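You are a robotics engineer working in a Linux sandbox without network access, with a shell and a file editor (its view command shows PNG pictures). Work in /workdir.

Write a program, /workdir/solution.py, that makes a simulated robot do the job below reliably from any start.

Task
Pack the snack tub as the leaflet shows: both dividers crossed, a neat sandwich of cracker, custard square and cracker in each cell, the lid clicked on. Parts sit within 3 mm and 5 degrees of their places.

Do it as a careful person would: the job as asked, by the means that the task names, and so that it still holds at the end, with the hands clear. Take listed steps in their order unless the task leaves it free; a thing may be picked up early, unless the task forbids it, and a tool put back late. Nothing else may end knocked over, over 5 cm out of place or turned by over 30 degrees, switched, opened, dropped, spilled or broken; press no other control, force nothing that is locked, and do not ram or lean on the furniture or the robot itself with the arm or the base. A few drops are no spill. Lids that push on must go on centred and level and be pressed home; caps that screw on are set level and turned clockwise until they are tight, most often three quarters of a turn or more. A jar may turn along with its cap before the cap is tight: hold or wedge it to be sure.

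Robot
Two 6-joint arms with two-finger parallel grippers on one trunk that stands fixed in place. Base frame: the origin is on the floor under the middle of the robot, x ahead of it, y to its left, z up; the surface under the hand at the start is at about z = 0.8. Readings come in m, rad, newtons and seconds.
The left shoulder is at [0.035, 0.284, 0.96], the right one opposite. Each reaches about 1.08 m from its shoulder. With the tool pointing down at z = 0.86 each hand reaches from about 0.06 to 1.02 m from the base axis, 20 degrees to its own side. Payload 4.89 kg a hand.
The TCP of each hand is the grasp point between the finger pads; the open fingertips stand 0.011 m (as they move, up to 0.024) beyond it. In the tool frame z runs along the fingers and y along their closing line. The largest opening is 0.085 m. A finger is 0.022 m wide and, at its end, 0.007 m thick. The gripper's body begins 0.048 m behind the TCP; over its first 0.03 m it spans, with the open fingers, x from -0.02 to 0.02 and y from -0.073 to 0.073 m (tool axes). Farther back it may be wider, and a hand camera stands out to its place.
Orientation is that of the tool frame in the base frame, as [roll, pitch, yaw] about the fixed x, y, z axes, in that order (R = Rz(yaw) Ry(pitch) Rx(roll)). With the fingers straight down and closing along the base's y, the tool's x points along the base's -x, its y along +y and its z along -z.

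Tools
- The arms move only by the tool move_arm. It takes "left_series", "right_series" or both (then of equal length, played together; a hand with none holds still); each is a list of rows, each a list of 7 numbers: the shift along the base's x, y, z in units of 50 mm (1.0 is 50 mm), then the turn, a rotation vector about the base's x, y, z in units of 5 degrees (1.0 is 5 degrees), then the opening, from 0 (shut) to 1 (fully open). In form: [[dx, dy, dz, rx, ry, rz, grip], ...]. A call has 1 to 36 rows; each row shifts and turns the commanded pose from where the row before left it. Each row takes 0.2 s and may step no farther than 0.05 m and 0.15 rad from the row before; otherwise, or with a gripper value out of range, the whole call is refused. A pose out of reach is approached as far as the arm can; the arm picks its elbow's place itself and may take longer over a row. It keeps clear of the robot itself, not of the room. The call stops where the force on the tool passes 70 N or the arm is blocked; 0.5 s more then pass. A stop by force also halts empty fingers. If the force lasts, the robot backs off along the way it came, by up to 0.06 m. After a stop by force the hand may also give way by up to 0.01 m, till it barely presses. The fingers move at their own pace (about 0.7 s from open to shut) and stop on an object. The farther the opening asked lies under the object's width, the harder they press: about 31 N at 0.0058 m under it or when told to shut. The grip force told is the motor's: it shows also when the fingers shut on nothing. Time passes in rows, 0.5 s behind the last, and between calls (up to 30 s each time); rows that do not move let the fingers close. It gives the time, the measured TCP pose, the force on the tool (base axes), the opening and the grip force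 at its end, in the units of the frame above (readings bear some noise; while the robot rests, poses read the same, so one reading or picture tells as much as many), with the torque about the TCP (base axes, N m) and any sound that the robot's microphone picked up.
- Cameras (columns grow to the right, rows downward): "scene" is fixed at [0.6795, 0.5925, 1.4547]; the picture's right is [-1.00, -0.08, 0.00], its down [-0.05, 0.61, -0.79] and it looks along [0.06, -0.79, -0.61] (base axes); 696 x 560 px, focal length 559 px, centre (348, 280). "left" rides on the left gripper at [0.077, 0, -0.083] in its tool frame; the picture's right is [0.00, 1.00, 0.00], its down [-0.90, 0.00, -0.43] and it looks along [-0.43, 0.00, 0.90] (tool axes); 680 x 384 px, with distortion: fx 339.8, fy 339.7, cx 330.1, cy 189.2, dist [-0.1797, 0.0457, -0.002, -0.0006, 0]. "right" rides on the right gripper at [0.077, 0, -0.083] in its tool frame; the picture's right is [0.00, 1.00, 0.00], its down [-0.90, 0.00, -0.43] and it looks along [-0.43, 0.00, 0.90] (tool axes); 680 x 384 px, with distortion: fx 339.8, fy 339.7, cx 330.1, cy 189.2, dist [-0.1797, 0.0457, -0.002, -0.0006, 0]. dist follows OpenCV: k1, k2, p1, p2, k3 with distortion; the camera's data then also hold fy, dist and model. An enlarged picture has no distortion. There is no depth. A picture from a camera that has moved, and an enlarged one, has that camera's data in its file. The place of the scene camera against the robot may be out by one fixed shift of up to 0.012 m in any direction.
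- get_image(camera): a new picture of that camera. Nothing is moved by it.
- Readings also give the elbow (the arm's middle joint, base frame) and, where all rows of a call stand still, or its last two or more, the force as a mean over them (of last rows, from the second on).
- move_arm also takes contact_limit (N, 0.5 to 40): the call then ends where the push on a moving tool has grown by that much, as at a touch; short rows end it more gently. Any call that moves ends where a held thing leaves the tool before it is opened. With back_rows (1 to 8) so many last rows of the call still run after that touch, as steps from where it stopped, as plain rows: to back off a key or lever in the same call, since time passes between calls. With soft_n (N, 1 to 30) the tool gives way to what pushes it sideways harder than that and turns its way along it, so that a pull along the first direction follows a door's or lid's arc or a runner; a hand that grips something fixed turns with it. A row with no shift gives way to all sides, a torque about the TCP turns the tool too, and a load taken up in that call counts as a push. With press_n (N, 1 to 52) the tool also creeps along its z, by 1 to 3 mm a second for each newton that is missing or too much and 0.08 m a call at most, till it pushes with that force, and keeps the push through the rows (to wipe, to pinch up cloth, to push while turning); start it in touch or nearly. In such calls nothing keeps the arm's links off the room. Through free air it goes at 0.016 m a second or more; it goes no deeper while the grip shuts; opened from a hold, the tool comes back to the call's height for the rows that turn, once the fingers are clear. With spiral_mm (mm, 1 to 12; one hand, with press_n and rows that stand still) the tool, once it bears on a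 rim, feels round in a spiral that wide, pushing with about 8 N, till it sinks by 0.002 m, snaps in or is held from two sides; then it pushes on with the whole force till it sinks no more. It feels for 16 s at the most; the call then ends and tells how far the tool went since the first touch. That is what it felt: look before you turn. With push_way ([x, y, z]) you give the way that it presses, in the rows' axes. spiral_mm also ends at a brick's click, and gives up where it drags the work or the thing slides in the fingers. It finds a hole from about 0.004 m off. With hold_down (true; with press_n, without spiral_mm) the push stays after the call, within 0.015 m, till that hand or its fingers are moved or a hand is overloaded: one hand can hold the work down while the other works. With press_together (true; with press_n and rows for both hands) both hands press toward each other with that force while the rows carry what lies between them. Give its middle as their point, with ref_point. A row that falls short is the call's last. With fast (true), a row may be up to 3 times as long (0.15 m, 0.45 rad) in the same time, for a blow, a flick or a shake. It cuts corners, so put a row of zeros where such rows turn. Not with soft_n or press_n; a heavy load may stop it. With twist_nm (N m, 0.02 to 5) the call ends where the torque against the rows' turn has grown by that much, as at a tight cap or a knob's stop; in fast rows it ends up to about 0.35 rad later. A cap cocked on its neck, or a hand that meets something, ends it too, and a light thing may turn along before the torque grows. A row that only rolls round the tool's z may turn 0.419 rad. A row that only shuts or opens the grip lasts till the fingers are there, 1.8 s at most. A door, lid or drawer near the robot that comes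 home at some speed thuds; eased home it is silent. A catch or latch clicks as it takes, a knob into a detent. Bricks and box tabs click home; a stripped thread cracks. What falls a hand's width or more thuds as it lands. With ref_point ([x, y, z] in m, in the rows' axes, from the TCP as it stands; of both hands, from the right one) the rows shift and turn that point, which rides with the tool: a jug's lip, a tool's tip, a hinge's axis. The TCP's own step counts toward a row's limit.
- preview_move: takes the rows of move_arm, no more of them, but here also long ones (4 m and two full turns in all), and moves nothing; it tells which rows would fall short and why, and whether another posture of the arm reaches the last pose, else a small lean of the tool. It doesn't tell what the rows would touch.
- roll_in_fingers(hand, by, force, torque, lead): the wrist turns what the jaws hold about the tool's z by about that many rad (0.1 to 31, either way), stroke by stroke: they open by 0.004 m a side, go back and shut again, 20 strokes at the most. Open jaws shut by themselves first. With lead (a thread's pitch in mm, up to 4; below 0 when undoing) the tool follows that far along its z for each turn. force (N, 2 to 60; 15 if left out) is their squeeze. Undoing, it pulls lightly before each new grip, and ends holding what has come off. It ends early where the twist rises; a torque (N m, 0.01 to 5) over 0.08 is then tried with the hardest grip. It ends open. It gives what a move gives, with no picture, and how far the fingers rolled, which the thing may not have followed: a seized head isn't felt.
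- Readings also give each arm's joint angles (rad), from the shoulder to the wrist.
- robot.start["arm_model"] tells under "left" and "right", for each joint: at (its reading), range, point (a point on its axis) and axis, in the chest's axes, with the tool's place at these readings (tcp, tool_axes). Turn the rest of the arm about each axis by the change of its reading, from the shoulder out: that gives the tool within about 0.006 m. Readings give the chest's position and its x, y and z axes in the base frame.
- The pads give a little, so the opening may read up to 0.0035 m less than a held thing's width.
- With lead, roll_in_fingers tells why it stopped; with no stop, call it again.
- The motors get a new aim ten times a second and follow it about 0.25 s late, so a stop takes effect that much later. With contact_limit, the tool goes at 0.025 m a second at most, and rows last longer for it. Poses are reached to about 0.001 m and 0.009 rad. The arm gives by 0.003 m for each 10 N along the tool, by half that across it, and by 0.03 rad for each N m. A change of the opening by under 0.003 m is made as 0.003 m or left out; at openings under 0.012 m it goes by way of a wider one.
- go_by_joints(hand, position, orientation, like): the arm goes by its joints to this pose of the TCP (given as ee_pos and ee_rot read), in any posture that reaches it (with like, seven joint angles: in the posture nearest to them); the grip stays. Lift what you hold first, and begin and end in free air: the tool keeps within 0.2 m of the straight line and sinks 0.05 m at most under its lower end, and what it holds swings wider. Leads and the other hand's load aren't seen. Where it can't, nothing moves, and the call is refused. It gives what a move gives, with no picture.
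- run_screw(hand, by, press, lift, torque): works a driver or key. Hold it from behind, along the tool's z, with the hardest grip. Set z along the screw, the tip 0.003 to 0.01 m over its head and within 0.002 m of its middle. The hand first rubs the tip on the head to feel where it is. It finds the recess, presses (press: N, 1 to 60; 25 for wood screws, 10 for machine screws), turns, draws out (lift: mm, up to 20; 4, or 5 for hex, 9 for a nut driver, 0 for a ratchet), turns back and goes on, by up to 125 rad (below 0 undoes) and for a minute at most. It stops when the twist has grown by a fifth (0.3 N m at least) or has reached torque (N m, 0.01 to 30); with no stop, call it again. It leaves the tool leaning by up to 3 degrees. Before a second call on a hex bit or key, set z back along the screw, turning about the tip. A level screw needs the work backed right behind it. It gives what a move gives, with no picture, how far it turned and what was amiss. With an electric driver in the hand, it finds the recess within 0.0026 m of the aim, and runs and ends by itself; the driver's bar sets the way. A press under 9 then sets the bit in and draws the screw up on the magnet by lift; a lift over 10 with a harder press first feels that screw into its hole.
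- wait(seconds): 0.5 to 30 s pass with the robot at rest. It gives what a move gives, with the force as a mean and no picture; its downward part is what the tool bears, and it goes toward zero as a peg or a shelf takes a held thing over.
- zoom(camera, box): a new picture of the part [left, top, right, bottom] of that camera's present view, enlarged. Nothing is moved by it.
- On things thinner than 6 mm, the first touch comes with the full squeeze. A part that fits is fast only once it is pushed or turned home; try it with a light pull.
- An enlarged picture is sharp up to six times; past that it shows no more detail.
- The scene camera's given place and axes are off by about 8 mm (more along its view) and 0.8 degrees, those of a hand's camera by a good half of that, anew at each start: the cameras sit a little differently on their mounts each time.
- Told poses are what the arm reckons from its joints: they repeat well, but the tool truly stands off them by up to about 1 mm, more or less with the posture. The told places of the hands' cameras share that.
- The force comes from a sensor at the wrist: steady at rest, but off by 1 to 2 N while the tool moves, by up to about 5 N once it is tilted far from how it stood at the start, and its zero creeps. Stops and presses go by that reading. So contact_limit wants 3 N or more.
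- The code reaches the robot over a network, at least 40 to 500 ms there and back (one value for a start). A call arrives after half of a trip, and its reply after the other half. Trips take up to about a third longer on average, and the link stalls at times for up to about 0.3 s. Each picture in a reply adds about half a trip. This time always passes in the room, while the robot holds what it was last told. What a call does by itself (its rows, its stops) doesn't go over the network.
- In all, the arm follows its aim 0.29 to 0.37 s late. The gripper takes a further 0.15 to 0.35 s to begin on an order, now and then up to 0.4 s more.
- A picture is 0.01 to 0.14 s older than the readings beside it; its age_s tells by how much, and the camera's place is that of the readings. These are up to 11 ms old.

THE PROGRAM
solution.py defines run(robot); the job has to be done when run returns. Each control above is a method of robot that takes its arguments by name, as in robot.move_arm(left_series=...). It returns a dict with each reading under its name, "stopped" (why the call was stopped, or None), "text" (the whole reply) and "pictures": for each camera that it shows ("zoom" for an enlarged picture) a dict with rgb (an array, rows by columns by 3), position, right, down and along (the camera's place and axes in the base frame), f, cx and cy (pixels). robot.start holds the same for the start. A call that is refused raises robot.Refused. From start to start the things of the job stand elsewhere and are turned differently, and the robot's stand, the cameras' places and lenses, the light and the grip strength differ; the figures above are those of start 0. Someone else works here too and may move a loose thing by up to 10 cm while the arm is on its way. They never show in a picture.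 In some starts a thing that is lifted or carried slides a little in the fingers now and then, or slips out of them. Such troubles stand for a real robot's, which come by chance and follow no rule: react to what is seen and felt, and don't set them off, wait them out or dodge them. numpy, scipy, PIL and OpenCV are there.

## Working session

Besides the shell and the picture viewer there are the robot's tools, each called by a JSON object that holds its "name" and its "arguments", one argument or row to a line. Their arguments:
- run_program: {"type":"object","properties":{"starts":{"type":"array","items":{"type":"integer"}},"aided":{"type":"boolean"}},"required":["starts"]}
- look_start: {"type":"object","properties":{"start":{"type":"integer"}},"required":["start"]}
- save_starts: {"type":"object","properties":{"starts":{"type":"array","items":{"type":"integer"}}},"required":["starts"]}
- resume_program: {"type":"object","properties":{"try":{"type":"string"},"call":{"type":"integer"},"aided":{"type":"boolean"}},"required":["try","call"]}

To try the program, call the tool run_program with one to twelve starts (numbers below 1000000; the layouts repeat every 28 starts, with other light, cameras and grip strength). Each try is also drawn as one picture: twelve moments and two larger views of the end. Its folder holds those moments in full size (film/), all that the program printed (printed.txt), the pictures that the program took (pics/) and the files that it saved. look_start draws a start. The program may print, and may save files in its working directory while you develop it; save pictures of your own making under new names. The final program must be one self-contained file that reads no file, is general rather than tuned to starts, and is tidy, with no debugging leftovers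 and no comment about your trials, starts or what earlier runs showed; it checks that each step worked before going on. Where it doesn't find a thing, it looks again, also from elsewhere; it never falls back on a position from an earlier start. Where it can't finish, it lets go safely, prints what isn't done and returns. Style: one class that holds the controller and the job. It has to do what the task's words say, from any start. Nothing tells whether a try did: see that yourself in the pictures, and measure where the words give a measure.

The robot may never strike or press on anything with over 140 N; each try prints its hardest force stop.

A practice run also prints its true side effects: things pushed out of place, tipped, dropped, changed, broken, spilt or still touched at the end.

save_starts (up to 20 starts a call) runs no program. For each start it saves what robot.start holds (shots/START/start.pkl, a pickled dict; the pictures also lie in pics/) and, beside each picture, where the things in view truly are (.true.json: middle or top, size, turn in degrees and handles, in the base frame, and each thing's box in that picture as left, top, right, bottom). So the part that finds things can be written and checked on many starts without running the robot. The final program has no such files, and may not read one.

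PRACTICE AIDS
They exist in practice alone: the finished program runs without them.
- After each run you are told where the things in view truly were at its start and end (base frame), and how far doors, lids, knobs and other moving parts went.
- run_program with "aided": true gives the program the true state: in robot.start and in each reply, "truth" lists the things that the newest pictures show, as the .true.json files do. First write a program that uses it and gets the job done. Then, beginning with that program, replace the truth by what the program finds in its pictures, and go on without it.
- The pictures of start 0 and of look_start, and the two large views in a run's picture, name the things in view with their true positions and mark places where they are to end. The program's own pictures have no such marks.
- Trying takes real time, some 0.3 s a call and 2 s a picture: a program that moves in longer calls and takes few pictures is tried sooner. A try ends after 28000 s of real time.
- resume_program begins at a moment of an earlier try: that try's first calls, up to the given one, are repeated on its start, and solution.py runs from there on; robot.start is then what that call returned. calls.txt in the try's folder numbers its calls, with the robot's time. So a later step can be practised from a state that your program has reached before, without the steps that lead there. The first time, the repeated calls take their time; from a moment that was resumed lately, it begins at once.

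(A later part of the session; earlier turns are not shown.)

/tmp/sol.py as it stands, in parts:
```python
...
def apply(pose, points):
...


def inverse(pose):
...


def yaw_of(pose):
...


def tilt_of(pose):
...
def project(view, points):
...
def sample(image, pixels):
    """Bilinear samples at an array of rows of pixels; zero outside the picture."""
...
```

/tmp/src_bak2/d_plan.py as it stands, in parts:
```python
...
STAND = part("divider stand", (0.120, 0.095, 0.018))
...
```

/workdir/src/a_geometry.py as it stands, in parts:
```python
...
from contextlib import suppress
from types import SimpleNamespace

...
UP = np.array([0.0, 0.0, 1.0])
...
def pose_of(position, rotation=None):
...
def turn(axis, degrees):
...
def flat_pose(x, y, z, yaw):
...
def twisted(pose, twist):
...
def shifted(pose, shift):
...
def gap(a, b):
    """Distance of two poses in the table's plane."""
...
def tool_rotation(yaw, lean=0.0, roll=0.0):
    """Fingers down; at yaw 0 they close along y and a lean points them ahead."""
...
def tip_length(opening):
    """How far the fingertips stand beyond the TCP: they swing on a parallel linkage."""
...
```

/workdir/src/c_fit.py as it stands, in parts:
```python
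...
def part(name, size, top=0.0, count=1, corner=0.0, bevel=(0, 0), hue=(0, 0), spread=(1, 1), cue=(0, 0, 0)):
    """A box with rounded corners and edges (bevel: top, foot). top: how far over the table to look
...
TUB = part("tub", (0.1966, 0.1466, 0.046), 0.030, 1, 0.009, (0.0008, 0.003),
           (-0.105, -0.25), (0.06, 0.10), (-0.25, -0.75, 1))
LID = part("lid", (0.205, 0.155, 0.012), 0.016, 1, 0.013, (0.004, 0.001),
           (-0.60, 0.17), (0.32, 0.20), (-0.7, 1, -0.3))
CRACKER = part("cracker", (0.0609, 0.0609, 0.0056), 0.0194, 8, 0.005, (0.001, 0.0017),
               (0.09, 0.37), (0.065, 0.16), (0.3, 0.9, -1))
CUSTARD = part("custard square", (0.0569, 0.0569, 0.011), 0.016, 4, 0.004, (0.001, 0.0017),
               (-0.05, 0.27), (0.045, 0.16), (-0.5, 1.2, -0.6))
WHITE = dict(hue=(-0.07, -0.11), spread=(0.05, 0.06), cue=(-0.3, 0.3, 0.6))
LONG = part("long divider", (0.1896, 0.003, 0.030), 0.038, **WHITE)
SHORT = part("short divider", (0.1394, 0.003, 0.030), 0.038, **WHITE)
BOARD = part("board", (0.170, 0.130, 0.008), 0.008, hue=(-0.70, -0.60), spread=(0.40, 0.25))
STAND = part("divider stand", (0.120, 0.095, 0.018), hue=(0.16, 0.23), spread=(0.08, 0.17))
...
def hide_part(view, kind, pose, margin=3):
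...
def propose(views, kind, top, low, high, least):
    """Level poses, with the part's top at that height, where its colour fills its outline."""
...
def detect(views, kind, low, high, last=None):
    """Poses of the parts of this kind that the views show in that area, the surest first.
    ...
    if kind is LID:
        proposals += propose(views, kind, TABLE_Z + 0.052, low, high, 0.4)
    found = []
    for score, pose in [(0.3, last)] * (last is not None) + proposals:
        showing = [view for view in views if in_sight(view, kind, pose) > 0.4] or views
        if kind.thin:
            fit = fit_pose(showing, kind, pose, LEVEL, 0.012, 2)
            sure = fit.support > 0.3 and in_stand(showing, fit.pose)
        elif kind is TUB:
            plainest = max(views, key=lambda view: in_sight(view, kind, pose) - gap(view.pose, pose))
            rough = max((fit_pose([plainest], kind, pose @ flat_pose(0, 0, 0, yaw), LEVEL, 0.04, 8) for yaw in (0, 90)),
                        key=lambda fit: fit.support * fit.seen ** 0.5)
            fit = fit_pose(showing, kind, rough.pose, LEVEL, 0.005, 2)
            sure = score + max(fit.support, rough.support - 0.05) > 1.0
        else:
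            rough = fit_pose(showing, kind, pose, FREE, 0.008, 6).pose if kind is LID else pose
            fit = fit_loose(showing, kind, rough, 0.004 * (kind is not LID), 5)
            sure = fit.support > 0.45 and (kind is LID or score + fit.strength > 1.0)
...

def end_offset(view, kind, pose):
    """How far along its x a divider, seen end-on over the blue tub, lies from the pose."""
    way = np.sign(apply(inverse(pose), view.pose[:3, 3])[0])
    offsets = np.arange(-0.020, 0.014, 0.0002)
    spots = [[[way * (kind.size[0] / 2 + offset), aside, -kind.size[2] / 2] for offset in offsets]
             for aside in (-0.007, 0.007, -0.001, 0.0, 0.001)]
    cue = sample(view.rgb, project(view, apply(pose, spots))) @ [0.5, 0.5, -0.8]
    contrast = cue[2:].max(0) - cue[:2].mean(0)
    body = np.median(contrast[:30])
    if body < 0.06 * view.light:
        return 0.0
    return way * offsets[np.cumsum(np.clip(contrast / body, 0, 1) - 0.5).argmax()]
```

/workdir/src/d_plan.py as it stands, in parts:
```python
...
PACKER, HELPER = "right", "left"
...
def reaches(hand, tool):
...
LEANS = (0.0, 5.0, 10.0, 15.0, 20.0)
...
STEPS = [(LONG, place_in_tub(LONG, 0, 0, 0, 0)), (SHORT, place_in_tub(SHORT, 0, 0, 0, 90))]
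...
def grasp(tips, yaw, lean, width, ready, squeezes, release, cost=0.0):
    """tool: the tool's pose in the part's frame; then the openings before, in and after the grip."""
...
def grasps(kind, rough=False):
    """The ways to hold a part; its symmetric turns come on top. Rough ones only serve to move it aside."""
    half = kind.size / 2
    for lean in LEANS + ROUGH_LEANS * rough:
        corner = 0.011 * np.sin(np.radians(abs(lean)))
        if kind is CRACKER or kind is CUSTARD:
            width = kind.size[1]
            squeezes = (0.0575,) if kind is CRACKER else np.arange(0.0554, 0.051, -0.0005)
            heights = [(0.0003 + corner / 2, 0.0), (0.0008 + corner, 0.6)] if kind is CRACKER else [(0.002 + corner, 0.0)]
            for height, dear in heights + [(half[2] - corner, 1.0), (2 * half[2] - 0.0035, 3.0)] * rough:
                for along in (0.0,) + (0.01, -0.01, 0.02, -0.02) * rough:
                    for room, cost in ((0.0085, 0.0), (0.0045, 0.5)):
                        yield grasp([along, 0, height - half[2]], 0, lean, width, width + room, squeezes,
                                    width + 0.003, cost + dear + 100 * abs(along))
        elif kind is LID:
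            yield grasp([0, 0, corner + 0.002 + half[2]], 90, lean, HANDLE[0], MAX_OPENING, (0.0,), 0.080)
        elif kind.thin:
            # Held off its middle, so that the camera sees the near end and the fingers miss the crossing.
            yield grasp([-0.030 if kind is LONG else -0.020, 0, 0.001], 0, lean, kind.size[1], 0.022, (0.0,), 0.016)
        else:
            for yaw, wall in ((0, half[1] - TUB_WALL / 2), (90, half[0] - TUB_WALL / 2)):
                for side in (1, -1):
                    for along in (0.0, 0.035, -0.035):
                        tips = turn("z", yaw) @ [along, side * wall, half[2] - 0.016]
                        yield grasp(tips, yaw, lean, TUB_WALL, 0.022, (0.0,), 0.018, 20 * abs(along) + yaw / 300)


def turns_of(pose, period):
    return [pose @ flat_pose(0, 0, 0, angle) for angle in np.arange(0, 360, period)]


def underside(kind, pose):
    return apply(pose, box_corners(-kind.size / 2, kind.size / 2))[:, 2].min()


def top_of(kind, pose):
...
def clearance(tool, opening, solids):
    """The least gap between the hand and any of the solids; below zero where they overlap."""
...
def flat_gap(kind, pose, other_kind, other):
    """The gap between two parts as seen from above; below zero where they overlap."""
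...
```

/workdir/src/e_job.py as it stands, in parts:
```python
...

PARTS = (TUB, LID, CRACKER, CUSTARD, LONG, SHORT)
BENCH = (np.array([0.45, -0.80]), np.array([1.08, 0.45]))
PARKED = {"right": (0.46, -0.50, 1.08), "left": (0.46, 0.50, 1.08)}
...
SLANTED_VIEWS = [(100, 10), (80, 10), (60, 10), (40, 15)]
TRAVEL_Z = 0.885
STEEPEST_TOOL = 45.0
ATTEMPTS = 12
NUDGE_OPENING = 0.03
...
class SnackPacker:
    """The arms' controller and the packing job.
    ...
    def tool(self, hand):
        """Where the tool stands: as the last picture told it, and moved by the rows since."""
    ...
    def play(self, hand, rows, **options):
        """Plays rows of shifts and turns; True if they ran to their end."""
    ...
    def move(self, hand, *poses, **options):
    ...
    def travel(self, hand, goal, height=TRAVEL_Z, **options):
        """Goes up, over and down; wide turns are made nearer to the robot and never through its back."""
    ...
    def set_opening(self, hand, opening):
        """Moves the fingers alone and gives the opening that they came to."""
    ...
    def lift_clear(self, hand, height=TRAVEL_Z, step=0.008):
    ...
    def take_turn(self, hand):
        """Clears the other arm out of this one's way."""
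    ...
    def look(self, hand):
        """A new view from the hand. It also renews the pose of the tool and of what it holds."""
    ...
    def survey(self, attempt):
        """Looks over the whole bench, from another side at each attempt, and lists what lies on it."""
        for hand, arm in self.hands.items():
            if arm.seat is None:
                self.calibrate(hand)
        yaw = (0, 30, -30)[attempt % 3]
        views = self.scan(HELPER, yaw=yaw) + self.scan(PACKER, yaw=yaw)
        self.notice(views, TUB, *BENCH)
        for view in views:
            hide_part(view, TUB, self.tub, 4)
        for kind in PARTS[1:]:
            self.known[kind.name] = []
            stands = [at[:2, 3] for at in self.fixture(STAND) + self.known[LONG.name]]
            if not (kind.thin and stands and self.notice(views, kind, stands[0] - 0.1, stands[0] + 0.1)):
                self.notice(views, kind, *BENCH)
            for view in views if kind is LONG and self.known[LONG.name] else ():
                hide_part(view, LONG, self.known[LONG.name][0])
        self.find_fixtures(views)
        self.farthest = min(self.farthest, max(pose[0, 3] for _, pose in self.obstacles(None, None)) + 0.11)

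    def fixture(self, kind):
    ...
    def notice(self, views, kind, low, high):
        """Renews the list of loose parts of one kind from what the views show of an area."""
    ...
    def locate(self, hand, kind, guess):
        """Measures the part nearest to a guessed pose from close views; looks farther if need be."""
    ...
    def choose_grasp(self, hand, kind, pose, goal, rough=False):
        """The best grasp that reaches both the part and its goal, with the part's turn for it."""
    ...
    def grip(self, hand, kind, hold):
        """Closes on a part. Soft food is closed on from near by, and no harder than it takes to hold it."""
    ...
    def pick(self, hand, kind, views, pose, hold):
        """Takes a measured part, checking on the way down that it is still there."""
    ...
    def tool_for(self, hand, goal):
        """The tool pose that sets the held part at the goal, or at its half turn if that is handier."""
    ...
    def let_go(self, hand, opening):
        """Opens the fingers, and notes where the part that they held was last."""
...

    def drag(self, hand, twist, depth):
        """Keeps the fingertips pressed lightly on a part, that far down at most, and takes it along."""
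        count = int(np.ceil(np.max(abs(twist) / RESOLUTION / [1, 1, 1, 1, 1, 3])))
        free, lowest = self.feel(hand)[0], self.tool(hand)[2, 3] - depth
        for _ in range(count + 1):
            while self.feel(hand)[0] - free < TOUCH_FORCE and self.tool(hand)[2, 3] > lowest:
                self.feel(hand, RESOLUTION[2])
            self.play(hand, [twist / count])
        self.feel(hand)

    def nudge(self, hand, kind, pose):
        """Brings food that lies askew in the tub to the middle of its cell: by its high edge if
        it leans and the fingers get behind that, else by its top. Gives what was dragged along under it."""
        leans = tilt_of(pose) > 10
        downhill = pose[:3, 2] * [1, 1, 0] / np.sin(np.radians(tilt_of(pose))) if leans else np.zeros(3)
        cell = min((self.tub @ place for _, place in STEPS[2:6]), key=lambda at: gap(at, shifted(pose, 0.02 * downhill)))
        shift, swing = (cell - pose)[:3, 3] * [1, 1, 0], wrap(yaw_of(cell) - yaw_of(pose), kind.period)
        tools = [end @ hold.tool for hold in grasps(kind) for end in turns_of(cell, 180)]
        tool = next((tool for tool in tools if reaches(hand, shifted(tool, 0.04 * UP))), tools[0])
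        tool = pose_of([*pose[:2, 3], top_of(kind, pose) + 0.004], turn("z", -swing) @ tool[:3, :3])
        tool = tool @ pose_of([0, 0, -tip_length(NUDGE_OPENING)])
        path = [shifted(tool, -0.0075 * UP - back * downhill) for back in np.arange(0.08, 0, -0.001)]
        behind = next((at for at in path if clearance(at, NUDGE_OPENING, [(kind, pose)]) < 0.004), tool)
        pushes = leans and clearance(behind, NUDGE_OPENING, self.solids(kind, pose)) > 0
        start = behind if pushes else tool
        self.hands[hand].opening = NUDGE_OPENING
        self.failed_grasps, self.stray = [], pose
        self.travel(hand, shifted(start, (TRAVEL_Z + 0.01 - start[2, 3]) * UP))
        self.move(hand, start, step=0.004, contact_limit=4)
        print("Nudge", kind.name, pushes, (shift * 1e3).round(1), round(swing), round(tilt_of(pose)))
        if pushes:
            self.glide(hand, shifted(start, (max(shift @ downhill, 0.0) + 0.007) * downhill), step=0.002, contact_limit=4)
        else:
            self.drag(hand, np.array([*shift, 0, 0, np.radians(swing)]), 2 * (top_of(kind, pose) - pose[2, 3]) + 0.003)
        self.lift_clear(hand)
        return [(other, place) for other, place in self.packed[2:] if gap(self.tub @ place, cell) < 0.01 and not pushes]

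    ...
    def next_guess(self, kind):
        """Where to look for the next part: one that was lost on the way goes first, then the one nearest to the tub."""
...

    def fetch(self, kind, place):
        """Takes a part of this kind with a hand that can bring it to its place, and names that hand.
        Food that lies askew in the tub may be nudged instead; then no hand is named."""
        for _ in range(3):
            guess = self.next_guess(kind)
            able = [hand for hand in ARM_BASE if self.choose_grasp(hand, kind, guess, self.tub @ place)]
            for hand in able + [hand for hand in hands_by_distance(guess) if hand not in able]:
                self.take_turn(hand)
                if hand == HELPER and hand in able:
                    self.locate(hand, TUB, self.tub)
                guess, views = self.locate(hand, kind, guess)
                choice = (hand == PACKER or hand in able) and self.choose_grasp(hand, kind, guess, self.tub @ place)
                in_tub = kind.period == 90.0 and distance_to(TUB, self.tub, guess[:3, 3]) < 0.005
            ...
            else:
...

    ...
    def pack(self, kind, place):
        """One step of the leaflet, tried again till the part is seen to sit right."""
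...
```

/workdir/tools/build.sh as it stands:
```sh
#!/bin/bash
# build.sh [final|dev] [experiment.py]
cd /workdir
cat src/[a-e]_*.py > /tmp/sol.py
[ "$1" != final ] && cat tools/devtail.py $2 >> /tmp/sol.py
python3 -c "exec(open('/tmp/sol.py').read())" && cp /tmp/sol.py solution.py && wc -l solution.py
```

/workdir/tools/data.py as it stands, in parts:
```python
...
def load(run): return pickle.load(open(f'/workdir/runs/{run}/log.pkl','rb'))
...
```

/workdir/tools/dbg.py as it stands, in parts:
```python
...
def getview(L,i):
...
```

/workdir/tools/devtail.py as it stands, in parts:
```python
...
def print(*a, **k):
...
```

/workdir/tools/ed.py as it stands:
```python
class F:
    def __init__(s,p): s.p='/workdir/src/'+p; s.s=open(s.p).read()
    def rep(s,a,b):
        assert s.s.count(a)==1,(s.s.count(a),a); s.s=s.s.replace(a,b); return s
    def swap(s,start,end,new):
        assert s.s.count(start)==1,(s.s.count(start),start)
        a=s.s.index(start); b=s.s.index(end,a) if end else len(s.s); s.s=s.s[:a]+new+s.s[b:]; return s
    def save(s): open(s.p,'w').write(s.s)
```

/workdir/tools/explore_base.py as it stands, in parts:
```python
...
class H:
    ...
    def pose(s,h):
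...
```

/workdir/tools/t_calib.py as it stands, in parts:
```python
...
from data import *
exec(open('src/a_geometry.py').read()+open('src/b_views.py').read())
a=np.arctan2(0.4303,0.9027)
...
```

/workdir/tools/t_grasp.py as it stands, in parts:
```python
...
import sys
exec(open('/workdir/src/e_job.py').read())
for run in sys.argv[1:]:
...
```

```bash
cd /workdir/tools; cat > /tmp/e2.py <<'EOF'
from ed import F
f=F('c_fit.py')
f.rep('''BOARD = part(''','''FALLEN = {kind.name: part("fallen " + kind.name, kind.size[[0, 2, 1]], kind.size[1], **WHITE) for kind in (LONG, SHORT)}
BOARD = part(''')
f.rep('''def end_offset(''','''def slot_side(views, kind, pose):
    """To which side (1 or -1, along its y) the slot of a fallen divider opens."""
    across, contrasts = np.arange(-0.012, 0.0121, 0.0005), {1: 0.0, -1: 0.0}
    for view in views:
        face = np.sign(apply(inverse(pose), view.pose[:3, 3])[2]) * kind.size[2] / 2
        for side in contrasts:
            spots = apply(pose, [[[x, side * y, face] for x in across] for y in np.arange(0.004, 0.012, 0.001)])
            strip = sample(view.rgb, project(view, spots)) / view.light
            if sample(view.clear, project(view, spots)).all():
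                contrasts[side] += np.linalg.norm(np.median(strip - np.median(strip, 1, keepdims=True), 0), axis=1)[12:-12].max()
    return max(contrasts, key=contrasts.get)


def end_offset(''')
f.save()
EOF
PYTHONPATH=. python3 /tmp/e2.py; cat > t_x.py <<'EOF'
from dbg import *
import time
L=load('038_start46')
ids=[i for i,e in enumerate(L) if 'state' in e and i>214]
print([(i,'/'.join(L[i]['stack'][-4:-2])) for i in ids[:24]])
T=[t for t in L[ids[3]]['reply']['truth'] if 'short' in t['name']]; print(T)
k=FALLEN[SHORT.name]
views=[getview(L,i) for i in ids[:6]]
t=time.time(); P=detect(views,k,np.array([0.45,-0.8]),np.array([1.08,0.45])); print(time.time()-t,[(p[:3,3].round(4),round(yaw_of(p),1),tilt_of(p)) for p in P])
print([(round(s,2),p[:3,3].round(3)) for s,p in propose(views,k,k.top,np.array([0.45,-0.8]),np.array([1.08,0.45]),0.1)])
EOF
python3 t_x.py; cat data.py | head -40
```

```text
[(221, 'survey/scan'), (223, 'survey/scan'), (226, 'survey/scan'), (228, 'survey/scan'), (230, 'survey/scan'), (232, 'survey/scan'), (234, 'locate/look_round'), (236, 'locate/look_round'), (238, 'locate/look_round'), (240, 'locate/look_round'), (242, 'locate/look_round'), (244, 'locate/look_round'), (246, 'locate/look_round'), (248, 'locate/look_round'), (250, 'locate/look_round'), (252, 'locate/look_round'), (254, 'locate/look_round'), (256, 'locate/look_round'), (263, 'survey/scan'), (265, 'survey/scan'), (268, 'survey/scan'), (270, 'survey/scan'), (272, 'survey/scan'), (274, 'survey/scan')]
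[{'name': 'short divider', 'centre': [0.833, -0.467, 0.801], 'size': [0.139, 0.003, 0.03], 'yaw': -72.0, 'tilt': 90, 'foot_top_z': [0.8, 0.803]}]
0.7722213268280029 [(array([ 0.8329, -0.4667,  0.8024]), np.float64(108.3), np.float64(4.2518832514544895)), (array([ 1.0845, -0.2265,  0.8049]), np.float64(167.9), np.float64(3.25594085777602)), (array([ 1.0679, -0.0429,  0.8055]), np.float64(78.5), np.float64(4.194792753218126))]
[(0.86, array([ 0.831, -0.469,  0.802])), (0.54, array([ 1.067, -0.045,  0.802])), (0.53, array([ 1.079, -0.229,  0.802])), (0.48, array([ 0.971, -0.237,  0.802]))]
import pickle,numpy as np,glob
from PIL import Image,ImageDraw
np.set_printoptions(precision=4,suppress=True,linewidth=200)
STARTS=[0,2,10,11,13,15,17,19,22,25]
def load(run): return pickle.load(open(f'/workdir/runs/{run}/log.pkl','rb'))
def shots(log,tag=None,hand=None):
    out=[]
    for i,e in enumerate(log):
        if e['call']=='get_image' and (tag is None or e['tag']==tag) and (hand is None or e['args']['camera']==hand):
            out.append(dict(pic=e['reply']['pictures'][e['args']['camera']],hand=e['args']['camera'],truth=e['reply'].get('truth'),prev=log[i-1]['reply'],tag=e['tag'],i=i))
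    return out
def sheet(ims,out,cols=3,scale=1.0,labels=None):
    ims=[Image.fromarray(np.clip(i,0,255).astype(np.uint8)).convert('RGB') for i in ims]
    ims=[i.resize((int(i.width*scale),int(i.height*scale)),Image.LANCZOS) for i in ims]
    w=max(i.width for i in ims);h=max(i.height for i in ims)
    W=Image.new('RGB',(w*cols,h*((len(ims)+cols-1)//cols)))
    for k,i in enumerate(ims):
        if labels is not None: ImageDraw.Draw(i).text((3,3),str(labels[k]),fill=(255,255,0))
        W.paste(i,((k%cols)*w,(k//cols)*h))
    W.save('/workdir/view/'+out)
def libs(*names):
    import os
    return ''.join(open(f).read() for f in sorted(glob.glob('/workdir/src/*.py')) if os.path.basename(f)[0] in names)
def prep(G,L,seats,s,tag=None,hand=None):
    a=np.arctan2(0.4303,0.9027)
    MOUNT=G['pose_of']([0.077,0,-0.083],np.array([[0,1,0],[-np.cos(a),0,-np.sin(a)],[-np.sin(a),0,np.cos(a)]]).T)
    out=[]
    for h in ('right','left'):
        S=shots(L,None,h); V=[]
        for x in S:
            v=G['make_view'](x['pic'],seats[s,h]); v.tool=v.told@G['inverse'](MOUNT); G['hide_fingers'](v,v.tool,0.085,5); v.tag=x['tag']; v.truth=x['truth']; v.hand=h; V.append(v)
        w=G['table_colour']([v for v in V if v.tag=='survey'])
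        for v in V: v.rgb/=w
        out+=V
    return [v for v in out if tag in (None,v.tag) and hand in (None,v.hand)]
def draw(G,view,fits,scale=1,box=None):
    import cv2
    im=np.clip(view.rgb,0,255)*(0.7+0.3*view.clear[...,None]); im=cv2.resize(im.astype(np.uint8),None,fx=scale,fy=scale,interpolation=cv2.INTER_CUBIC)
    for kind,pose in fits:
        e=G['find_edges'](view,kind,pose,0.0007)
```

```bash
cd /workdir/tools; cat > /tmp/e3.py <<'EOF'
from ed import F
f=F('d_plan.py')
f.rep('''        if kind is CRACKER or kind is CUSTARD:
            width = kind.size[1]
            squeezes = (0.0575,) if kind is CRACKER else np.arange(0.0554, 0.051, -0.0005)
            heights = [(0.0003 + corner / 2, 0.0), (0.0008 + corner, 0.6)] if kind is CRACKER else [(0.002 + corner, 0.0)]
            for height, dear in heights + [(half[2] - corner, 1.0), (2 * half[2] - 0.0035, 3.0)] * rough:
                for along in (0.0,) + (0.01, -0.01, 0.02, -0.02) * rough:
                    for room, cost in ((0.0085, 0.0), (0.0045, 0.5)):
                        yield grasp([along, 0, height - half[2]], 0, lean, width, width + room, squeezes,
                                    width + 0.003, cost + dear + 100 * abs(along))
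        elif kind is LID:''','''        if kind is LID:''')
f.rep('''        else:
            for yaw, wall in (''','''        elif kind is TUB:
            for yaw, wall in (''')
f.rep('''20 * abs(along) + yaw / 300)
''','''20 * abs(along) + yaw / 300)
        else:
            width = kind.size[1]
            squeezes = np.arange(width - 0.0015, 0.051, -0.0005) if kind is CUSTARD else (width - 0.0034,)
            heights = [(0.002 + corner, 0.0)] if kind is CUSTARD else [(0.0003 + corner / 2, 0.0), (0.0008 + corner, 0.6)]
            for height, dear in heights + [(half[2] - corner, 1.0), (2 * half[2] - 0.0035, 3.0)] * rough:
                for along in (0.0,) + (0.01, -0.01, 0.02, -0.02) * rough:
                    for room, cost in ((0.0085, 0.0), (0.0045, 0.5)):
                        yield grasp([along, 0, height - half[2]], 0, lean, width, width + room, squeezes,
                                    width + 0.003, cost + dear + 100 * abs(along))
''')
f.save()
f=F('e_job.py')
f.rep('''PARTS = (TUB, LID, CRACKER, CUSTARD, LONG, SHORT)''','''PARTS = (TUB, LID, CRACKER, CUSTARD, LONG, SHORT, *FALLEN.values())''')
f.rep('''TRAVEL_Z = 0.885
''','''MEETING = flat_pose(0.70, 0.0, 1.02, -45)
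TRAVEL_Z = 0.885
''')
f.rep('''        for kind in PARTS[1:]:
            self.known[kind.name] = []
            stands = [at[:2, 3] for at in self.fixture(STAND) + self.known[LONG.name]]
            if not (kind.thin and stands and self.notice(views, kind, stands[0] - 0.1, stands[0] + 0.1)):
                self.notice(views, kind, *BENCH)
            for view in views if kind is LONG and self.known[LONG.name] else ():
                hide_part(view, LONG, self.known[LONG.name][0])
''','''        self.known.update({kind.name: [] for kind in PARTS[1:]})
        for kind in (LID, CRACKER, CUSTARD):
            self.notice(views, kind, *BENCH)
        for kind in filter(self.count_left, (LONG, SHORT)):
            stands = [at[:2, 3] for at in self.fixture(STAND) + self.known[LONG.name]]
            if not (stands and self.notice(views, kind, stands[0] - 0.1, stands[0] + 0.1) or self.notice(views, kind, *BENCH)):
                self.notice(views, FALLEN[kind.name], *BENCH)
            for view, pose in product(views, self.known[kind.name]):
                hide_part(view, kind, pose)
''')
f.rep('''    def drag(self, hand, twist, depth):''','''    def hand_over(self, giver, taker, kind, pose, hold):
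        """One hand takes a part from the other, which then backs off."""
        back, arm = pose_of([0, 0, -0.07]), self.hands[taker]
        arm.opening = hold.ready + 0.01
        self.move(taker, pose @ hold.tool @ back)
        self.move(taker, pose @ hold.tool, step=0.005, contact_limit=5)
        self.grip(taker, kind, hold)
        given, self.hands[giver].load = self.hands[giver].load, None
        arm.load = SimpleNamespace(kind=kind, pose=inverse(hold.tool), hold=hold, origin=given.origin)
        self.set_opening(giver, given.hold.ready)
        self.move(giver, self.tool(giver) @ back, step=0.005)

    def stand_up(self, kind, side):
        """The helper takes a divider that the packer holds by its edges, turns it upright and hands it back."""
        load = self.hands[PACKER].load
        load.origin = flat_pose(*load.origin[:2, 3], underside(load.kind, load.origin) + kind.size[2] / 2, yaw_of(load.origin))
        self.carry(PACKER, MEETING)
        self.look(PACKER)
        flat = max(turns_of(self.tool(PACKER) @ load.pose @ side, 180), key=lambda pose: pose[0, 0])
        end = grasp([0.02 - kind.size[0] / 2, 0, 0], 0, 90, kind.size[1], 0.022, (0.0,), 0.022)
        waiting = MEETING @ end.tool @ pose_of([0, 0, -0.07])
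        try:
            self.move(HELPER, waiting)
            self.hand_over(PACKER, HELPER, kind, flat, end)
            self.move(HELPER, MEETING @ end.tool, step=0.015)
            self.hand_over(HELPER, PACKER, kind, MEETING, next(grasps(kind)))
        finally:
            self.let_go(HELPER, end.ready)
            self.move(HELPER, waiting, pose_of(PARKED[HELPER], tool_rotation(0)))

    def press_on(self, hand, kind, pose, start):
        """Brings the half-open fingers down to where a push or a drag of a part starts."""
        self.hands[hand].opening = NUDGE_OPENING
        self.failed_grasps, self.stray = [], pose
        self.travel(hand, shifted(start, (TRAVEL_Z + 0.01 - start[2, 3]) * UP))
        self.move(hand, start, step=0.004, contact_limit=4)

    def drag_clear(self, kind, pose):
        """Drags a fallen divider sideways, to where the fingers have the most room beside it."""
        hold, solids = next(grasps(kind)), self.solids(kind, pose)
        aside = flat_pose(0, 0, 0, yaw_of(pose))[:3, 1]
        shift = max((way * aside for way in (-0.02, -0.01, 0.01, 0.02)),
                    key=lambda shift: clearance(shifted(pose @ hold.tool, shift + 0.002 * UP), hold.ready, solids[1:]))
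        tools = [pose_of([*pose[:2, 3], top_of(kind, pose) + 0.004], tool_rotation(yaw_of(pose) + yaw, lean))
                 @ pose_of([0, 0, -tip_length(NUDGE_OPENING)]) for lean in LEANS for yaw in (90, -90)]
        self.press_on(PACKER, kind, pose, max(tools, key=lambda tool: reaches(PACKER, shifted(tool, 0.04 * UP))))
        print("Drag clear", (shift * 1e3).round())
        self.drag(PACKER, np.array([*shift, 0, 0, 0]), 2 * (top_of(kind, pose) - pose[2, 3]) + 0.004)
        self.lift_clear(PACKER)

    def drag(self, hand, twist, depth):''')
f.rep('''        start = behind if pushes else tool
        self.hands[hand].opening = NUDGE_OPENING
        self.failed_grasps, self.stray = [], pose
        self.travel(hand, shifted(start, (TRAVEL_Z + 0.01 - start[2, 3]) * UP))
        self.move(hand, start, step=0.004, contact_limit=4)
''','''        start = behind if pushes else tool
        self.press_on(hand, kind, pose, start)
''')
f.rep('''    def fetch(self, kind, place):
        """Takes a part of this kind with a hand that can bring it to its place, and names that hand.
        Food that lies askew in the tub may be nudged instead; then no hand is named."""
''','''    def fetch_fallen(self, kind, place):
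        """Takes up a divider that has fallen: by its faces if it still stands, else by its edges."""
        fallen = FALLEN[kind.name]
        self.take_turn(PACKER)
        for _ in range(4):
            pose, views = self.locate(PACKER, fallen, self.next_guess(fallen))
            self.known[fallen.name] = []
            top = slot_side(views, fallen, pose) * (1 if kind is LONG else -1)
            standing = pose @ pose_of([0, 0, 0], turn("x", -90 * top))
            print("Fallen", pose[:3, 3].round(4), round(yaw_of(pose)), round(tilt_of(pose)), top)
            choice = standing[2, 2] > 0.7 and self.choose_grasp(PACKER, kind, standing, self.tub @ place)
            if choice:
                return self.pick(PACKER, kind, views, *choice)
            choice = self.choose_grasp(PACKER, fallen, pose, MEETING, rough=True)
            if choice:
                self.pick(PACKER, fallen, views, *choice)
                return self.stand_up(kind, inverse(choice[0]) @ standing)
            self.drag_clear(fallen, pose)
        raise LookupError(f"the fingers can't get at the {fallen.name}")

    def fetch(self, kind, place):
        """Takes a part of this kind with a hand that can bring it to its place, and names that hand.
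        Food that lies askew in the tub may be nudged instead; then no hand is named."""
        if kind.thin and not self.known[kind.name] and (self.stray is not None or self.known[FALLEN[kind.name].name]):
            self.fetch_fallen(kind, place)
            return PACKER
''')
f.save()
f=F('a_geometry.py')
f.rep('from types import','from itertools import product\nfrom types import').save()
EOF
PYTHONPATH=. python3 /tmp/e3.py; cat > x_fall.py <<'EOF'
FALL=dict(times=3,seed=0,near=0.4)
def experiment(robot):
    """both dividers, each let fall on purpose a few times somewhere along its way"""
    global STEPS
    P=SnackPacker(robot); rng=np.random.default_rng(int(abs(robot.start['right_ee_pos'][0])*1e5)+FALL['seed']); play=P.play; S=SimpleNamespace(n={},left=None)
    carry=P.carry
    def staged(hand,goal):
        load=P.hands[hand].load
        if load.kind.thin and flat_gap(load.kind,goal,TUB,P.tub)<0 and S.n.get(load.kind.name,0)<FALL['times']:
            S.n[load.kind.name]=S.n.get(load.kind.name,0)+1
            if P.tool(hand)[2,3]>0.95:
                home=S.home[load.kind.name]; S.left=None
                P.travel(hand,shifted(P.tool_for(hand,home),0.05*UP),0.9)
            else: S.home={**getattr(S,'home',{}),load.kind.name:load.origin} if load.kind.name not in getattr(S,'home',{}) else S.home
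            far=gap(P.tool(hand)@load.pose,goal); S.goal=goal
            S.left=rng.uniform(0.004,min(0.14,far)) if rng.random()<FALL['near'] else rng.uniform(min(0.1,far),far*1.15)
        try: carry(hand,goal)
        finally: S.left=None
    def dropping(hand,rows,**o):
        arm=P.hands[hand]
        if S.left is not None and arm.load:
            at=arm.tool
            for k,row in enumerate(rows):
                at=twisted(at,row)
                if gap(at@arm.load.pose,S.goal)<S.left:
                    share=rng.random(); play(hand,list(rows[:k])+[row*share],**o); arm.opening=0.03
                    play(hand,[row*0.3]*2); play(hand,[np.zeros(6)]); S.left=None
                    print('DROP',arm.load.kind.name,(apply(inverse(P.tub),(arm.tool@arm.load.pose)[:3,3])*1e3).round())
                    raise LookupError('staged')
        return play(hand,rows,**o)
    P.carry=staged; P.play=dropping
    for kind,place in STEPS[:2]:
        try: P.pack(kind,place)
        except RuntimeError as e: print('Gave up',e); return
        P.packed.append((kind,place))
EOF
sed -i 's/^ATTEMPTS = 12/ATTEMPTS = 12/' ../src/e_job.py; sed '1s/.*/FALL=dict(times=1,seed=0,near=0.0); ATTEMPTS=4/' x_fall.py > /tmp/x.py; ./build.sh dev /tmp/x.py
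```

```text
1881 solution.py
```

{"name": "run_program", "arguments": {
  "starts": [46,3],
  "aided": true
}}

```text
start 46: the program ran to its end; ended at 1017 s after 528 calls; force stops 0; side effects: cs short is still touched; picture: runs/041_start46/film.png
truly, at the start (base frame, m): snack tub middle [0.882, -0.229, 0.823], turned -87.0 degrees; long divider middle [0.923, -0.438, 0.823], turned -73.0 degrees; short divider middle [0.869, -0.455, 0.823], turned -73.0 degrees; plain cracker middle [0.63, 0.065, 0.817], turned -87.0 degrees; plain cracker middle [0.7, 0.067, 0.817], turned -87.0 degrees; custard square middle [0.758, -0.589, 0.805], turned -85.0 degrees; plain cracker middle [0.633, -0.025, 0.817], turned -89.0 degrees; plain cracker middle [0.703, -0.023, 0.817], turned -90.0 degrees; custard square middle [0.707, -0.43, 0.813], turned -95.0 degrees; plain cracker middle [0.635, -0.115, 0.817], turned -89.0 degrees; plain cracker middle [0.705, -0.113, 0.817], turned -91.0 degrees; custard square middle [0.677, -0.353, 0.813], turned -12.0 degrees; plain cracker middle [0.638, -0.205, 0.817], turned -86.0 degrees; plain cracker middle [0.708, -0.203, 0.817], turned -88.0 degrees; custard square middle [0.639, -0.425, 0.813], turned -96.0 degrees; snack tub lid middle [0.873, 0.036, 0.814], turned -85.0 degrees
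truly, at the end (base frame, m): snack tub middle [0.882, -0.229, 0.823], turned -87.0 degrees; long divider middle [0.91, -0.365, 0.839], turned -85.0 degrees; short divider middle [0.882, -0.237, 0.845], turned -87.0 degrees; plain cracker middle [0.63, 0.065, 0.817], turned -87.0 degrees; plain cracker middle [0.7, 0.067, 0.817], turned -87.0 degrees; custard square middle [0.758, -0.589, 0.805], turned -85.0 degrees; plain cracker middle [0.633, -0.025, 0.817], turned -89.0 degrees; plain cracker middle [0.703, -0.023, 0.817], turned -90.0 degrees; custard square middle [0.707, -0.43, 0.813], turned -95.0 degrees; plain cracker middle [0.635, -0.115, 0.817], turned -89.0 degrees; plain cracker middle [0.705, -0.113, 0.817], turned -91.0 degrees; custard square middle [0.677, -0.353, 0.813], turned -12.0 degrees; plain cracker middle [0.638, -0.205, 0.817], turned -86.0 degrees; plain cracker middle [0.708, -0.203, 0.817], turned -88.0 degrees; custard square middle [0.639, -0.425, 0.813], turned -96.0 degrees; snack tub lid middle [0.873, 0.036, 0.814], turned -85.0 degrees
91 DROP long divider [106.  14.  59.]
91 Looking again: staged.
191 Looking again: the long divider doesn't meet the rim.
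370 Looking again: the long divider doesn't meet the rim.
528 Looking again: the long divider doesn't meet the rim.
528 Gave up the long divider could not be put in its place

start 3: the program ran to its end; ended at 504 s after 243 calls; force stops 0; side effects: cs long is still touched; picture: runs/041_start3/film.png
truly, at the start (base frame, m): snack tub middle [0.935, -0.117, 0.823], turned -87.0 degrees; long divider middle [0.953, -0.359, 0.823], turned -99.0 degrees; short divider middle [0.898, -0.35, 0.823], turned -99.0 degrees; plain cracker middle [0.685, 0.2, 0.817], turned -84.0 degrees; plain cracker middle [0.754, 0.205, 0.817], turned -84.0 degrees; custard square middle [0.778, -0.199, 0.813], turned 149.0 degrees; plain cracker middle [0.691, 0.11, 0.817], turned -87.0 degrees; plain cracker middle [0.761, 0.115, 0.817], turned -88.0 degrees; custard square middle [0.689, -0.338, 0.813], turned 27.0 degrees; plain cracker middle [0.697, 0.021, 0.817], turned -86.0 degrees; plain cracker middle [0.767, 0.025, 0.817], turned -88.0 degrees; custard square middle [0.674, -0.194, 0.813], turned -176.0 degrees; plain cracker middle [0.704, -0.069, 0.817], turned -83.0 degrees; plain cracker middle [0.773, -0.064, 0.817], turned -85.0 degrees; custard square middle [0.812, -0.494, 0.805], turned -142.0 degrees; snack tub lid middle [0.919, 0.136, 0.814], turned -84.0 degrees
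truly, at the end (base frame, m): snack tub middle [0.906, -0.138, 0.823], turned -87.0 degrees; long divider middle [0.93, -0.265, 0.852], turned -96.0 degrees; short divider middle [0.898, -0.35, 0.823], turned -99.0 degrees; plain cracker middle [0.754, 0.205, 0.817], turned -84.0 degrees; custard square middle [0.778, -0.199, 0.813], turned 149.0 degrees; plain cracker middle [0.761, 0.115, 0.817], turned -88.0 degrees; custard square middle [0.689, -0.338, 0.813], turned 27.0 degrees; plain cracker middle [0.697, 0.021, 0.817], turned -86.0 degrees; plain cracker middle [0.767, 0.025, 0.817], turned -88.0 degrees; custard square middle [0.674, -0.194, 0.813], turned -176.0 degrees; plain cracker middle [0.704, -0.069, 0.817], turned -83.0 degrees; plain cracker middle [0.773, -0.064, 0.817], turned -85.0 degrees; custard square middle [0.812, -0.494, 0.805], turned -142.0 degrees; snack tub lid middle [0.919, 0.136, 0.814], turned -84.0 degrees; divider holder middle [0.925, -0.354, 0.808], turned -99.0 degrees; custard board middle [0.738, -0.28, 0.804], turned -90.0 degrees
112 DROP long divider [95. 16. 59.]
112 Looking again: staged.
165 Looking again: the fingers met something on their way to the long divider.
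204 Looking again: the arm was stopped: stopped in row 4 (right hand): the force on the tool changed by as much as was asked; the commanded pose now lies 
243 Looking again: the arm was stopped: stopped in row 3 (right hand): the force on the tool changed by as much as was asked; the commanded pose now lies 
243 Gave up the long divider could not be put in its place
```

```bash
cd /workdir/tools; cat ../runs/041_start46/out.txt | cut -c1-160| head -20; python3 dbg.py 041_start46 fits 91 135 | cut -c1-170 | head -60; python3 dbg.py 041_start46 show 104 108 110 112; cp ../view/a.png ../view/b.png; python3 dbg.py 041_start3 show 126 130 132 160
```

```text
91 DROP long divider [106.  14.  59.]
91 Looking again: staged.
191 Looking again: the long divider doesn't meet the rim.
249   caught at 0.0073 3.1 0.073 [0. 0. 0.]
256   caught at 0.007 2.4 -0.157 [0. 1. 1.]
262   caught at 0.008 1.2 -0.079 [ 0. -1. -1.]
370 Looking again: the long divider doesn't meet the rim.
528 Looking again: the long divider doesn't meet the rim.
528 Gave up the long divider could not be put in its place
107 IMG scan/_look
109 IMG scan/_look
112 IMG scan/_look
114 IMG scan/_look
116 IMG scan/_look
118 IMG scan/_look
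      <genexpr> tub sup 0.91 str 0.62 seen 0.71 g0.0 [ 0.8816 -0.2279  0.823 ] -86.62 err [-0.4  1.1  0. ] y0 t0/0
      <genexpr> tub sup 0.76 str 0.48 seen 0.62 g0.0 [ 0.8552 -0.2044  0.823 ] 3.38 err [-26.8  24.6   0. ] y-90 t0/0
      <genexpr> tub sup 0.91 str 0.62 seen 0.71 g0.0 [ 0.8816 -0.2279  0.823 ] 93.38 err [-0.4  1.1 -0. ] y0 t0/0
      <genexpr> tub sup 0.76 str 0.48 seen 0.62 g0.0 [ 0.8552 -0.2044  0.823 ] -176.62 err [-26.8  24.6  -0. ] y-90 t0/0
      <genexpr> tub sup 0.27 str 0.18 seen 1.00 g0.0 [0.6902 0.0317 0.823 ] 91.57 err [-191.8  260.7    0. ] y-1 t0/0
      <genexpr> tub sup 0.37 str 0.21 seen 0.78 g0.0 [0.6682 0.006  0.823 ] -178.42 err [-213.8  235.    -0. ] y89 t0/0
      <genexpr> tub sup 0.23 str 0.19 seen 0.88 g0.0 [ 0.6343 -0.1607  0.823 ] 91.41 err [-247.7   68.3   -0. ] y-2 t0/0
      <genexpr> tub sup 0.22 str 0.19 seen 0.83 g0.0 [ 0.6708 -0.2183  0.823 ] -178.43 err [-211.2   10.7    0. ] y89 t0/0
      <genexpr> tub sup 0.52 str 0.48 seen 1.00 g0.0 [ 0.6832 -0.3781  0.823 ] 85.12 err [-198.8 -149.1    0. ] y-8 t0/0
      <genexpr> tub sup 0.46 str 0.42 seen 1.00 g0.1 [ 0.7058 -0.4053  0.823 ] 175.03 err [-176.2 -176.3   -0. ] y82 t0/0
      fit_loose lid sup 0.97 str 0.83 seen 0.82 g0.6 [0.8725 0.0356 0.8071] 95.32 err [-0.5 -0.4  1.1] y0 t0/0
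      fit_loose lid sup 0.96 str 0.82 seen 0.82 g0.7 [0.8723 0.0358 0.8073] 95.21 err [-0.7 -0.2  1.3] y0 t0/0
      fit_loose lid sup 0.97 str 0.83 seen 0.82 g0.6 [0.8725 0.0356 0.8071] 95.32 err [-0.5 -0.4  1.1] y0 t0/0
      fit_loose lid sup 0.96 str 0.82 seen 0.82 g0.7 [0.8723 0.0358 0.8073] 95.21 err [-0.7 -0.2  1.3] y0 t0/0
      fit_loose cracker sup 0.96 str 0.93 seen 1.00 g0.1 [0.7003 0.0667 0.817 ] 3.52 err [ 0.3 -0.3  0. ] y1 t2/0
      fit_loose cracker sup 0.94 str 0.92 seen 1.00 g0.2 [0.7003 0.067  0.8173] 3.41 err [ 0.3 -0.   0.3] y0 t0/0
      fit_loose cracker sup 0.91 str 0.89 seen 0.78 g0.1 [ 0.7028 -0.023   0.8172] -0.15 err [-0.2  0.   0.2] y-0 t5/0
      fit_loose cracker sup 0.74 str 0.73 seen 0.78 g0.3 [ 0.7016 -0.0228  0.8181] 0.02 err [-1.4  0.2  1.1] y0 t0/0
      fit_loose cracker sup 0.89 str 0.87 seen 1.00 g0.0 [ 0.7058 -0.1128  0.8164] -0.40 err [ 0.8  0.2 -0.6] y1 t4/0
      fit_loose cracker sup 0.74 str 0.72 seen 1.00 g0.3 [ 0.7046 -0.1122  0.8178] -0.24 err [-0.4  0.8  0.8] y1 t0/0
      fit_loose cracker sup 0.99 str 0.96 seen 0.94 g0.2 [0.6296 0.0645 0.8186] 3.23 err [-0.4 -0.5  1.6] y0 t0/0
      fit_loose cracker sup 0.99 str 0.97 seen 0.94 g0.2 [0.6296 0.0645 0.8185] 3.32 err [-0.4 -0.5  1.5] y0 t0/0
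      fit_loose cracker sup 0.87 str 0.85 seen 0.74 g0.1 [ 0.7086 -0.2024  0.8164] 2.46 err [ 0.6  0.6 -0.6] y0 t4/0
      fit_loose cracker sup 0.86 str 0.84 seen 0.73 g0.2 [ 0.7086 -0.2021  0.8175] 2.84 err [0.6 0.9 0.5] y1 t0/0
      fit_loose cracker sup 1.00 str 0.98 seen 0.98 g0.2 [ 0.6324 -0.0251  0.818 ] 1.11 err [-0.6 -0.1  1. ] y0 t2/0
      fit_loose cracker sup 0.99 str 0.97 seen 0.98 g0.2 [ 0.6324 -0.0248  0.8183] 0.74 err [-0.6  0.2  1.3] y-0 t0/0
      fit_loose cracker sup 0.95 str 0.92 seen 0.65 g0.0 [ 0.6351 -0.1148  0.8179] 1.74 err [0.1 0.2 0.9] y1 t2/0
      fit_loose cracker sup 0.92 str 0.90 seen 0.65 g0.0 [ 0.6347 -0.1148  0.8183] 1.43 err [-0.3  0.2  1.3] y0 t0/0
      fit_loose cracker sup 0.98 str 0.95 seen 0.81 g0.1 [ 0.6381 -0.2042  0.8173] 4.69 err [0.1 0.8 0.3] y1 t1/0
      fit_loose cracker sup 0.97 str 0.94 seen 0.81 g0.1 [ 0.6381 -0.2041  0.8173] 4.69 err [0.1 0.9 0.3] y1 t0/0
      fit_loose custard square sup 0.76 str 0.71 seen 0.99 g0.2 [ 0.6769 -0.3515  0.8137] 78.00 err [-0.1  1.5  0.7] y-0 t1/0
      fit_loose custard square sup 0.75 str 0.70 seen 0.98 g0.1 [ 0.6766 -0.3516  0.8136] 78.05 err [-0.4  1.4  0.6] y0 t0/0
      fit_loose custard square sup 1.00 str 0.94 seen 1.00 g0.0 [ 0.6401 -0.4239  0.8125] 84.21 err [ 1.1  1.1 -0.5] y0 t3/0
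      fit_loose custard square sup 1.00 str 0.94 seen 1.00 g0.0 [ 0.6401 -0.4237  0.8122] 83.61 err [ 1.1  1.3 -0.8] y-0 t0/0
      fit_loose custard square sup 0.75 str 0.61 seen 1.00 g0.1 [ 0.7574 -0.5881  0.8055] 7.14 err [-0.6  0.9  0.5] y2 t5/0
      fit_loose custard square sup 0.75 str 0.62 seen 1.00 g0.1 [ 0.7615 -0.5892  0.8008] 5.50 err [ 3.5 -0.2 -4.2] y0 t0/0
      fit_loose custard square sup 0.91 str 0.79 seen 0.82 g0.0 [ 0.7093 -0.4293  0.8113] 85.93 err [ 2.3  0.7 -1.7] y1 t8/0
      fit_loose custard square sup 0.75 str 0.66 seen 0.79 g0.0 [ 0.7067 -0.4294  0.8131] 84.73 err [-0.3  0.6  0.1] y-0 t0/0
      fit_loose fallen short divider sup 0.56 str 0.53 seen 0.59 g0.0 [ 0.9225 -0.3856  0.8148] 94.14 
      fit_loose fallen short divider sup 0.57 str 0.54 seen 0.79 g0.0 [ 1.0666 -0.0498  0.8062] 78.61 
      fit_loose fallen short divider sup 0.58 str 0.54 seen 0.79 g0.1 [ 1.0665 -0.0499  0.8064] 78.83 
      fit_loose fallen short divider sup 0.53 str 0.45 seen 1.00 g0.1 [ 1.0773 -0.225   0.8051] 167.70 
      fit_loose fallen short divider sup 0.53 str 0.45 seen 1.00 g0.1 [ 1.0784 -0.2253  0.806 ] 167.74 
      fit_loose fallen short divider sup 0.23 str 0.11 seen 0.69 g0.0 [1.0478 0.247  0.8008] 7.48 
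      fit_loose fallen short divider sup 0.24 str 0.12 seen 0.70 g0.0 [1.0472 0.247  0.8007] 7.84 
120 IMG look_round/_look
122 IMG look_round/_look
      <genexpr> tub sup 0.95 str 0.71 seen 0.98 g0.1 [ 0.8814 -0.228   0.823 ] -86.60 err [-0.6  1.   0. ] y0 t0/0
      <genexpr> tub sup 0.58 str 0.44 seen 0.85 g0.3 [ 0.8548 -0.2046  0.823 ] 3.31 err [-27.2  24.4   0. ] y-90 t0/0
      <genexpr> tub sup 0.95 str 0.71 seen 0.98 g0.1 [ 0.8814 -0.228   0.823 ] 93.40 err [-0.6  1.   0. ] y0 t0/0
      <genexpr> tub sup 0.58 str 0.44 seen 0.85 g0.3 [ 0.8548 -0.2046  0.823 ] -176.69 err [-27.2  24.4   0. ] y-90 t0/0
124 IMG look_round/_look
126 IMG look_round/_look
      <genexpr> tub sup 0.95 str 0.71 seen 1.00 g0.1 [ 0.8816 -0.2285  0.823 ] -86.59 err [-0.4  0.5  0. ] y0 t0/0
```

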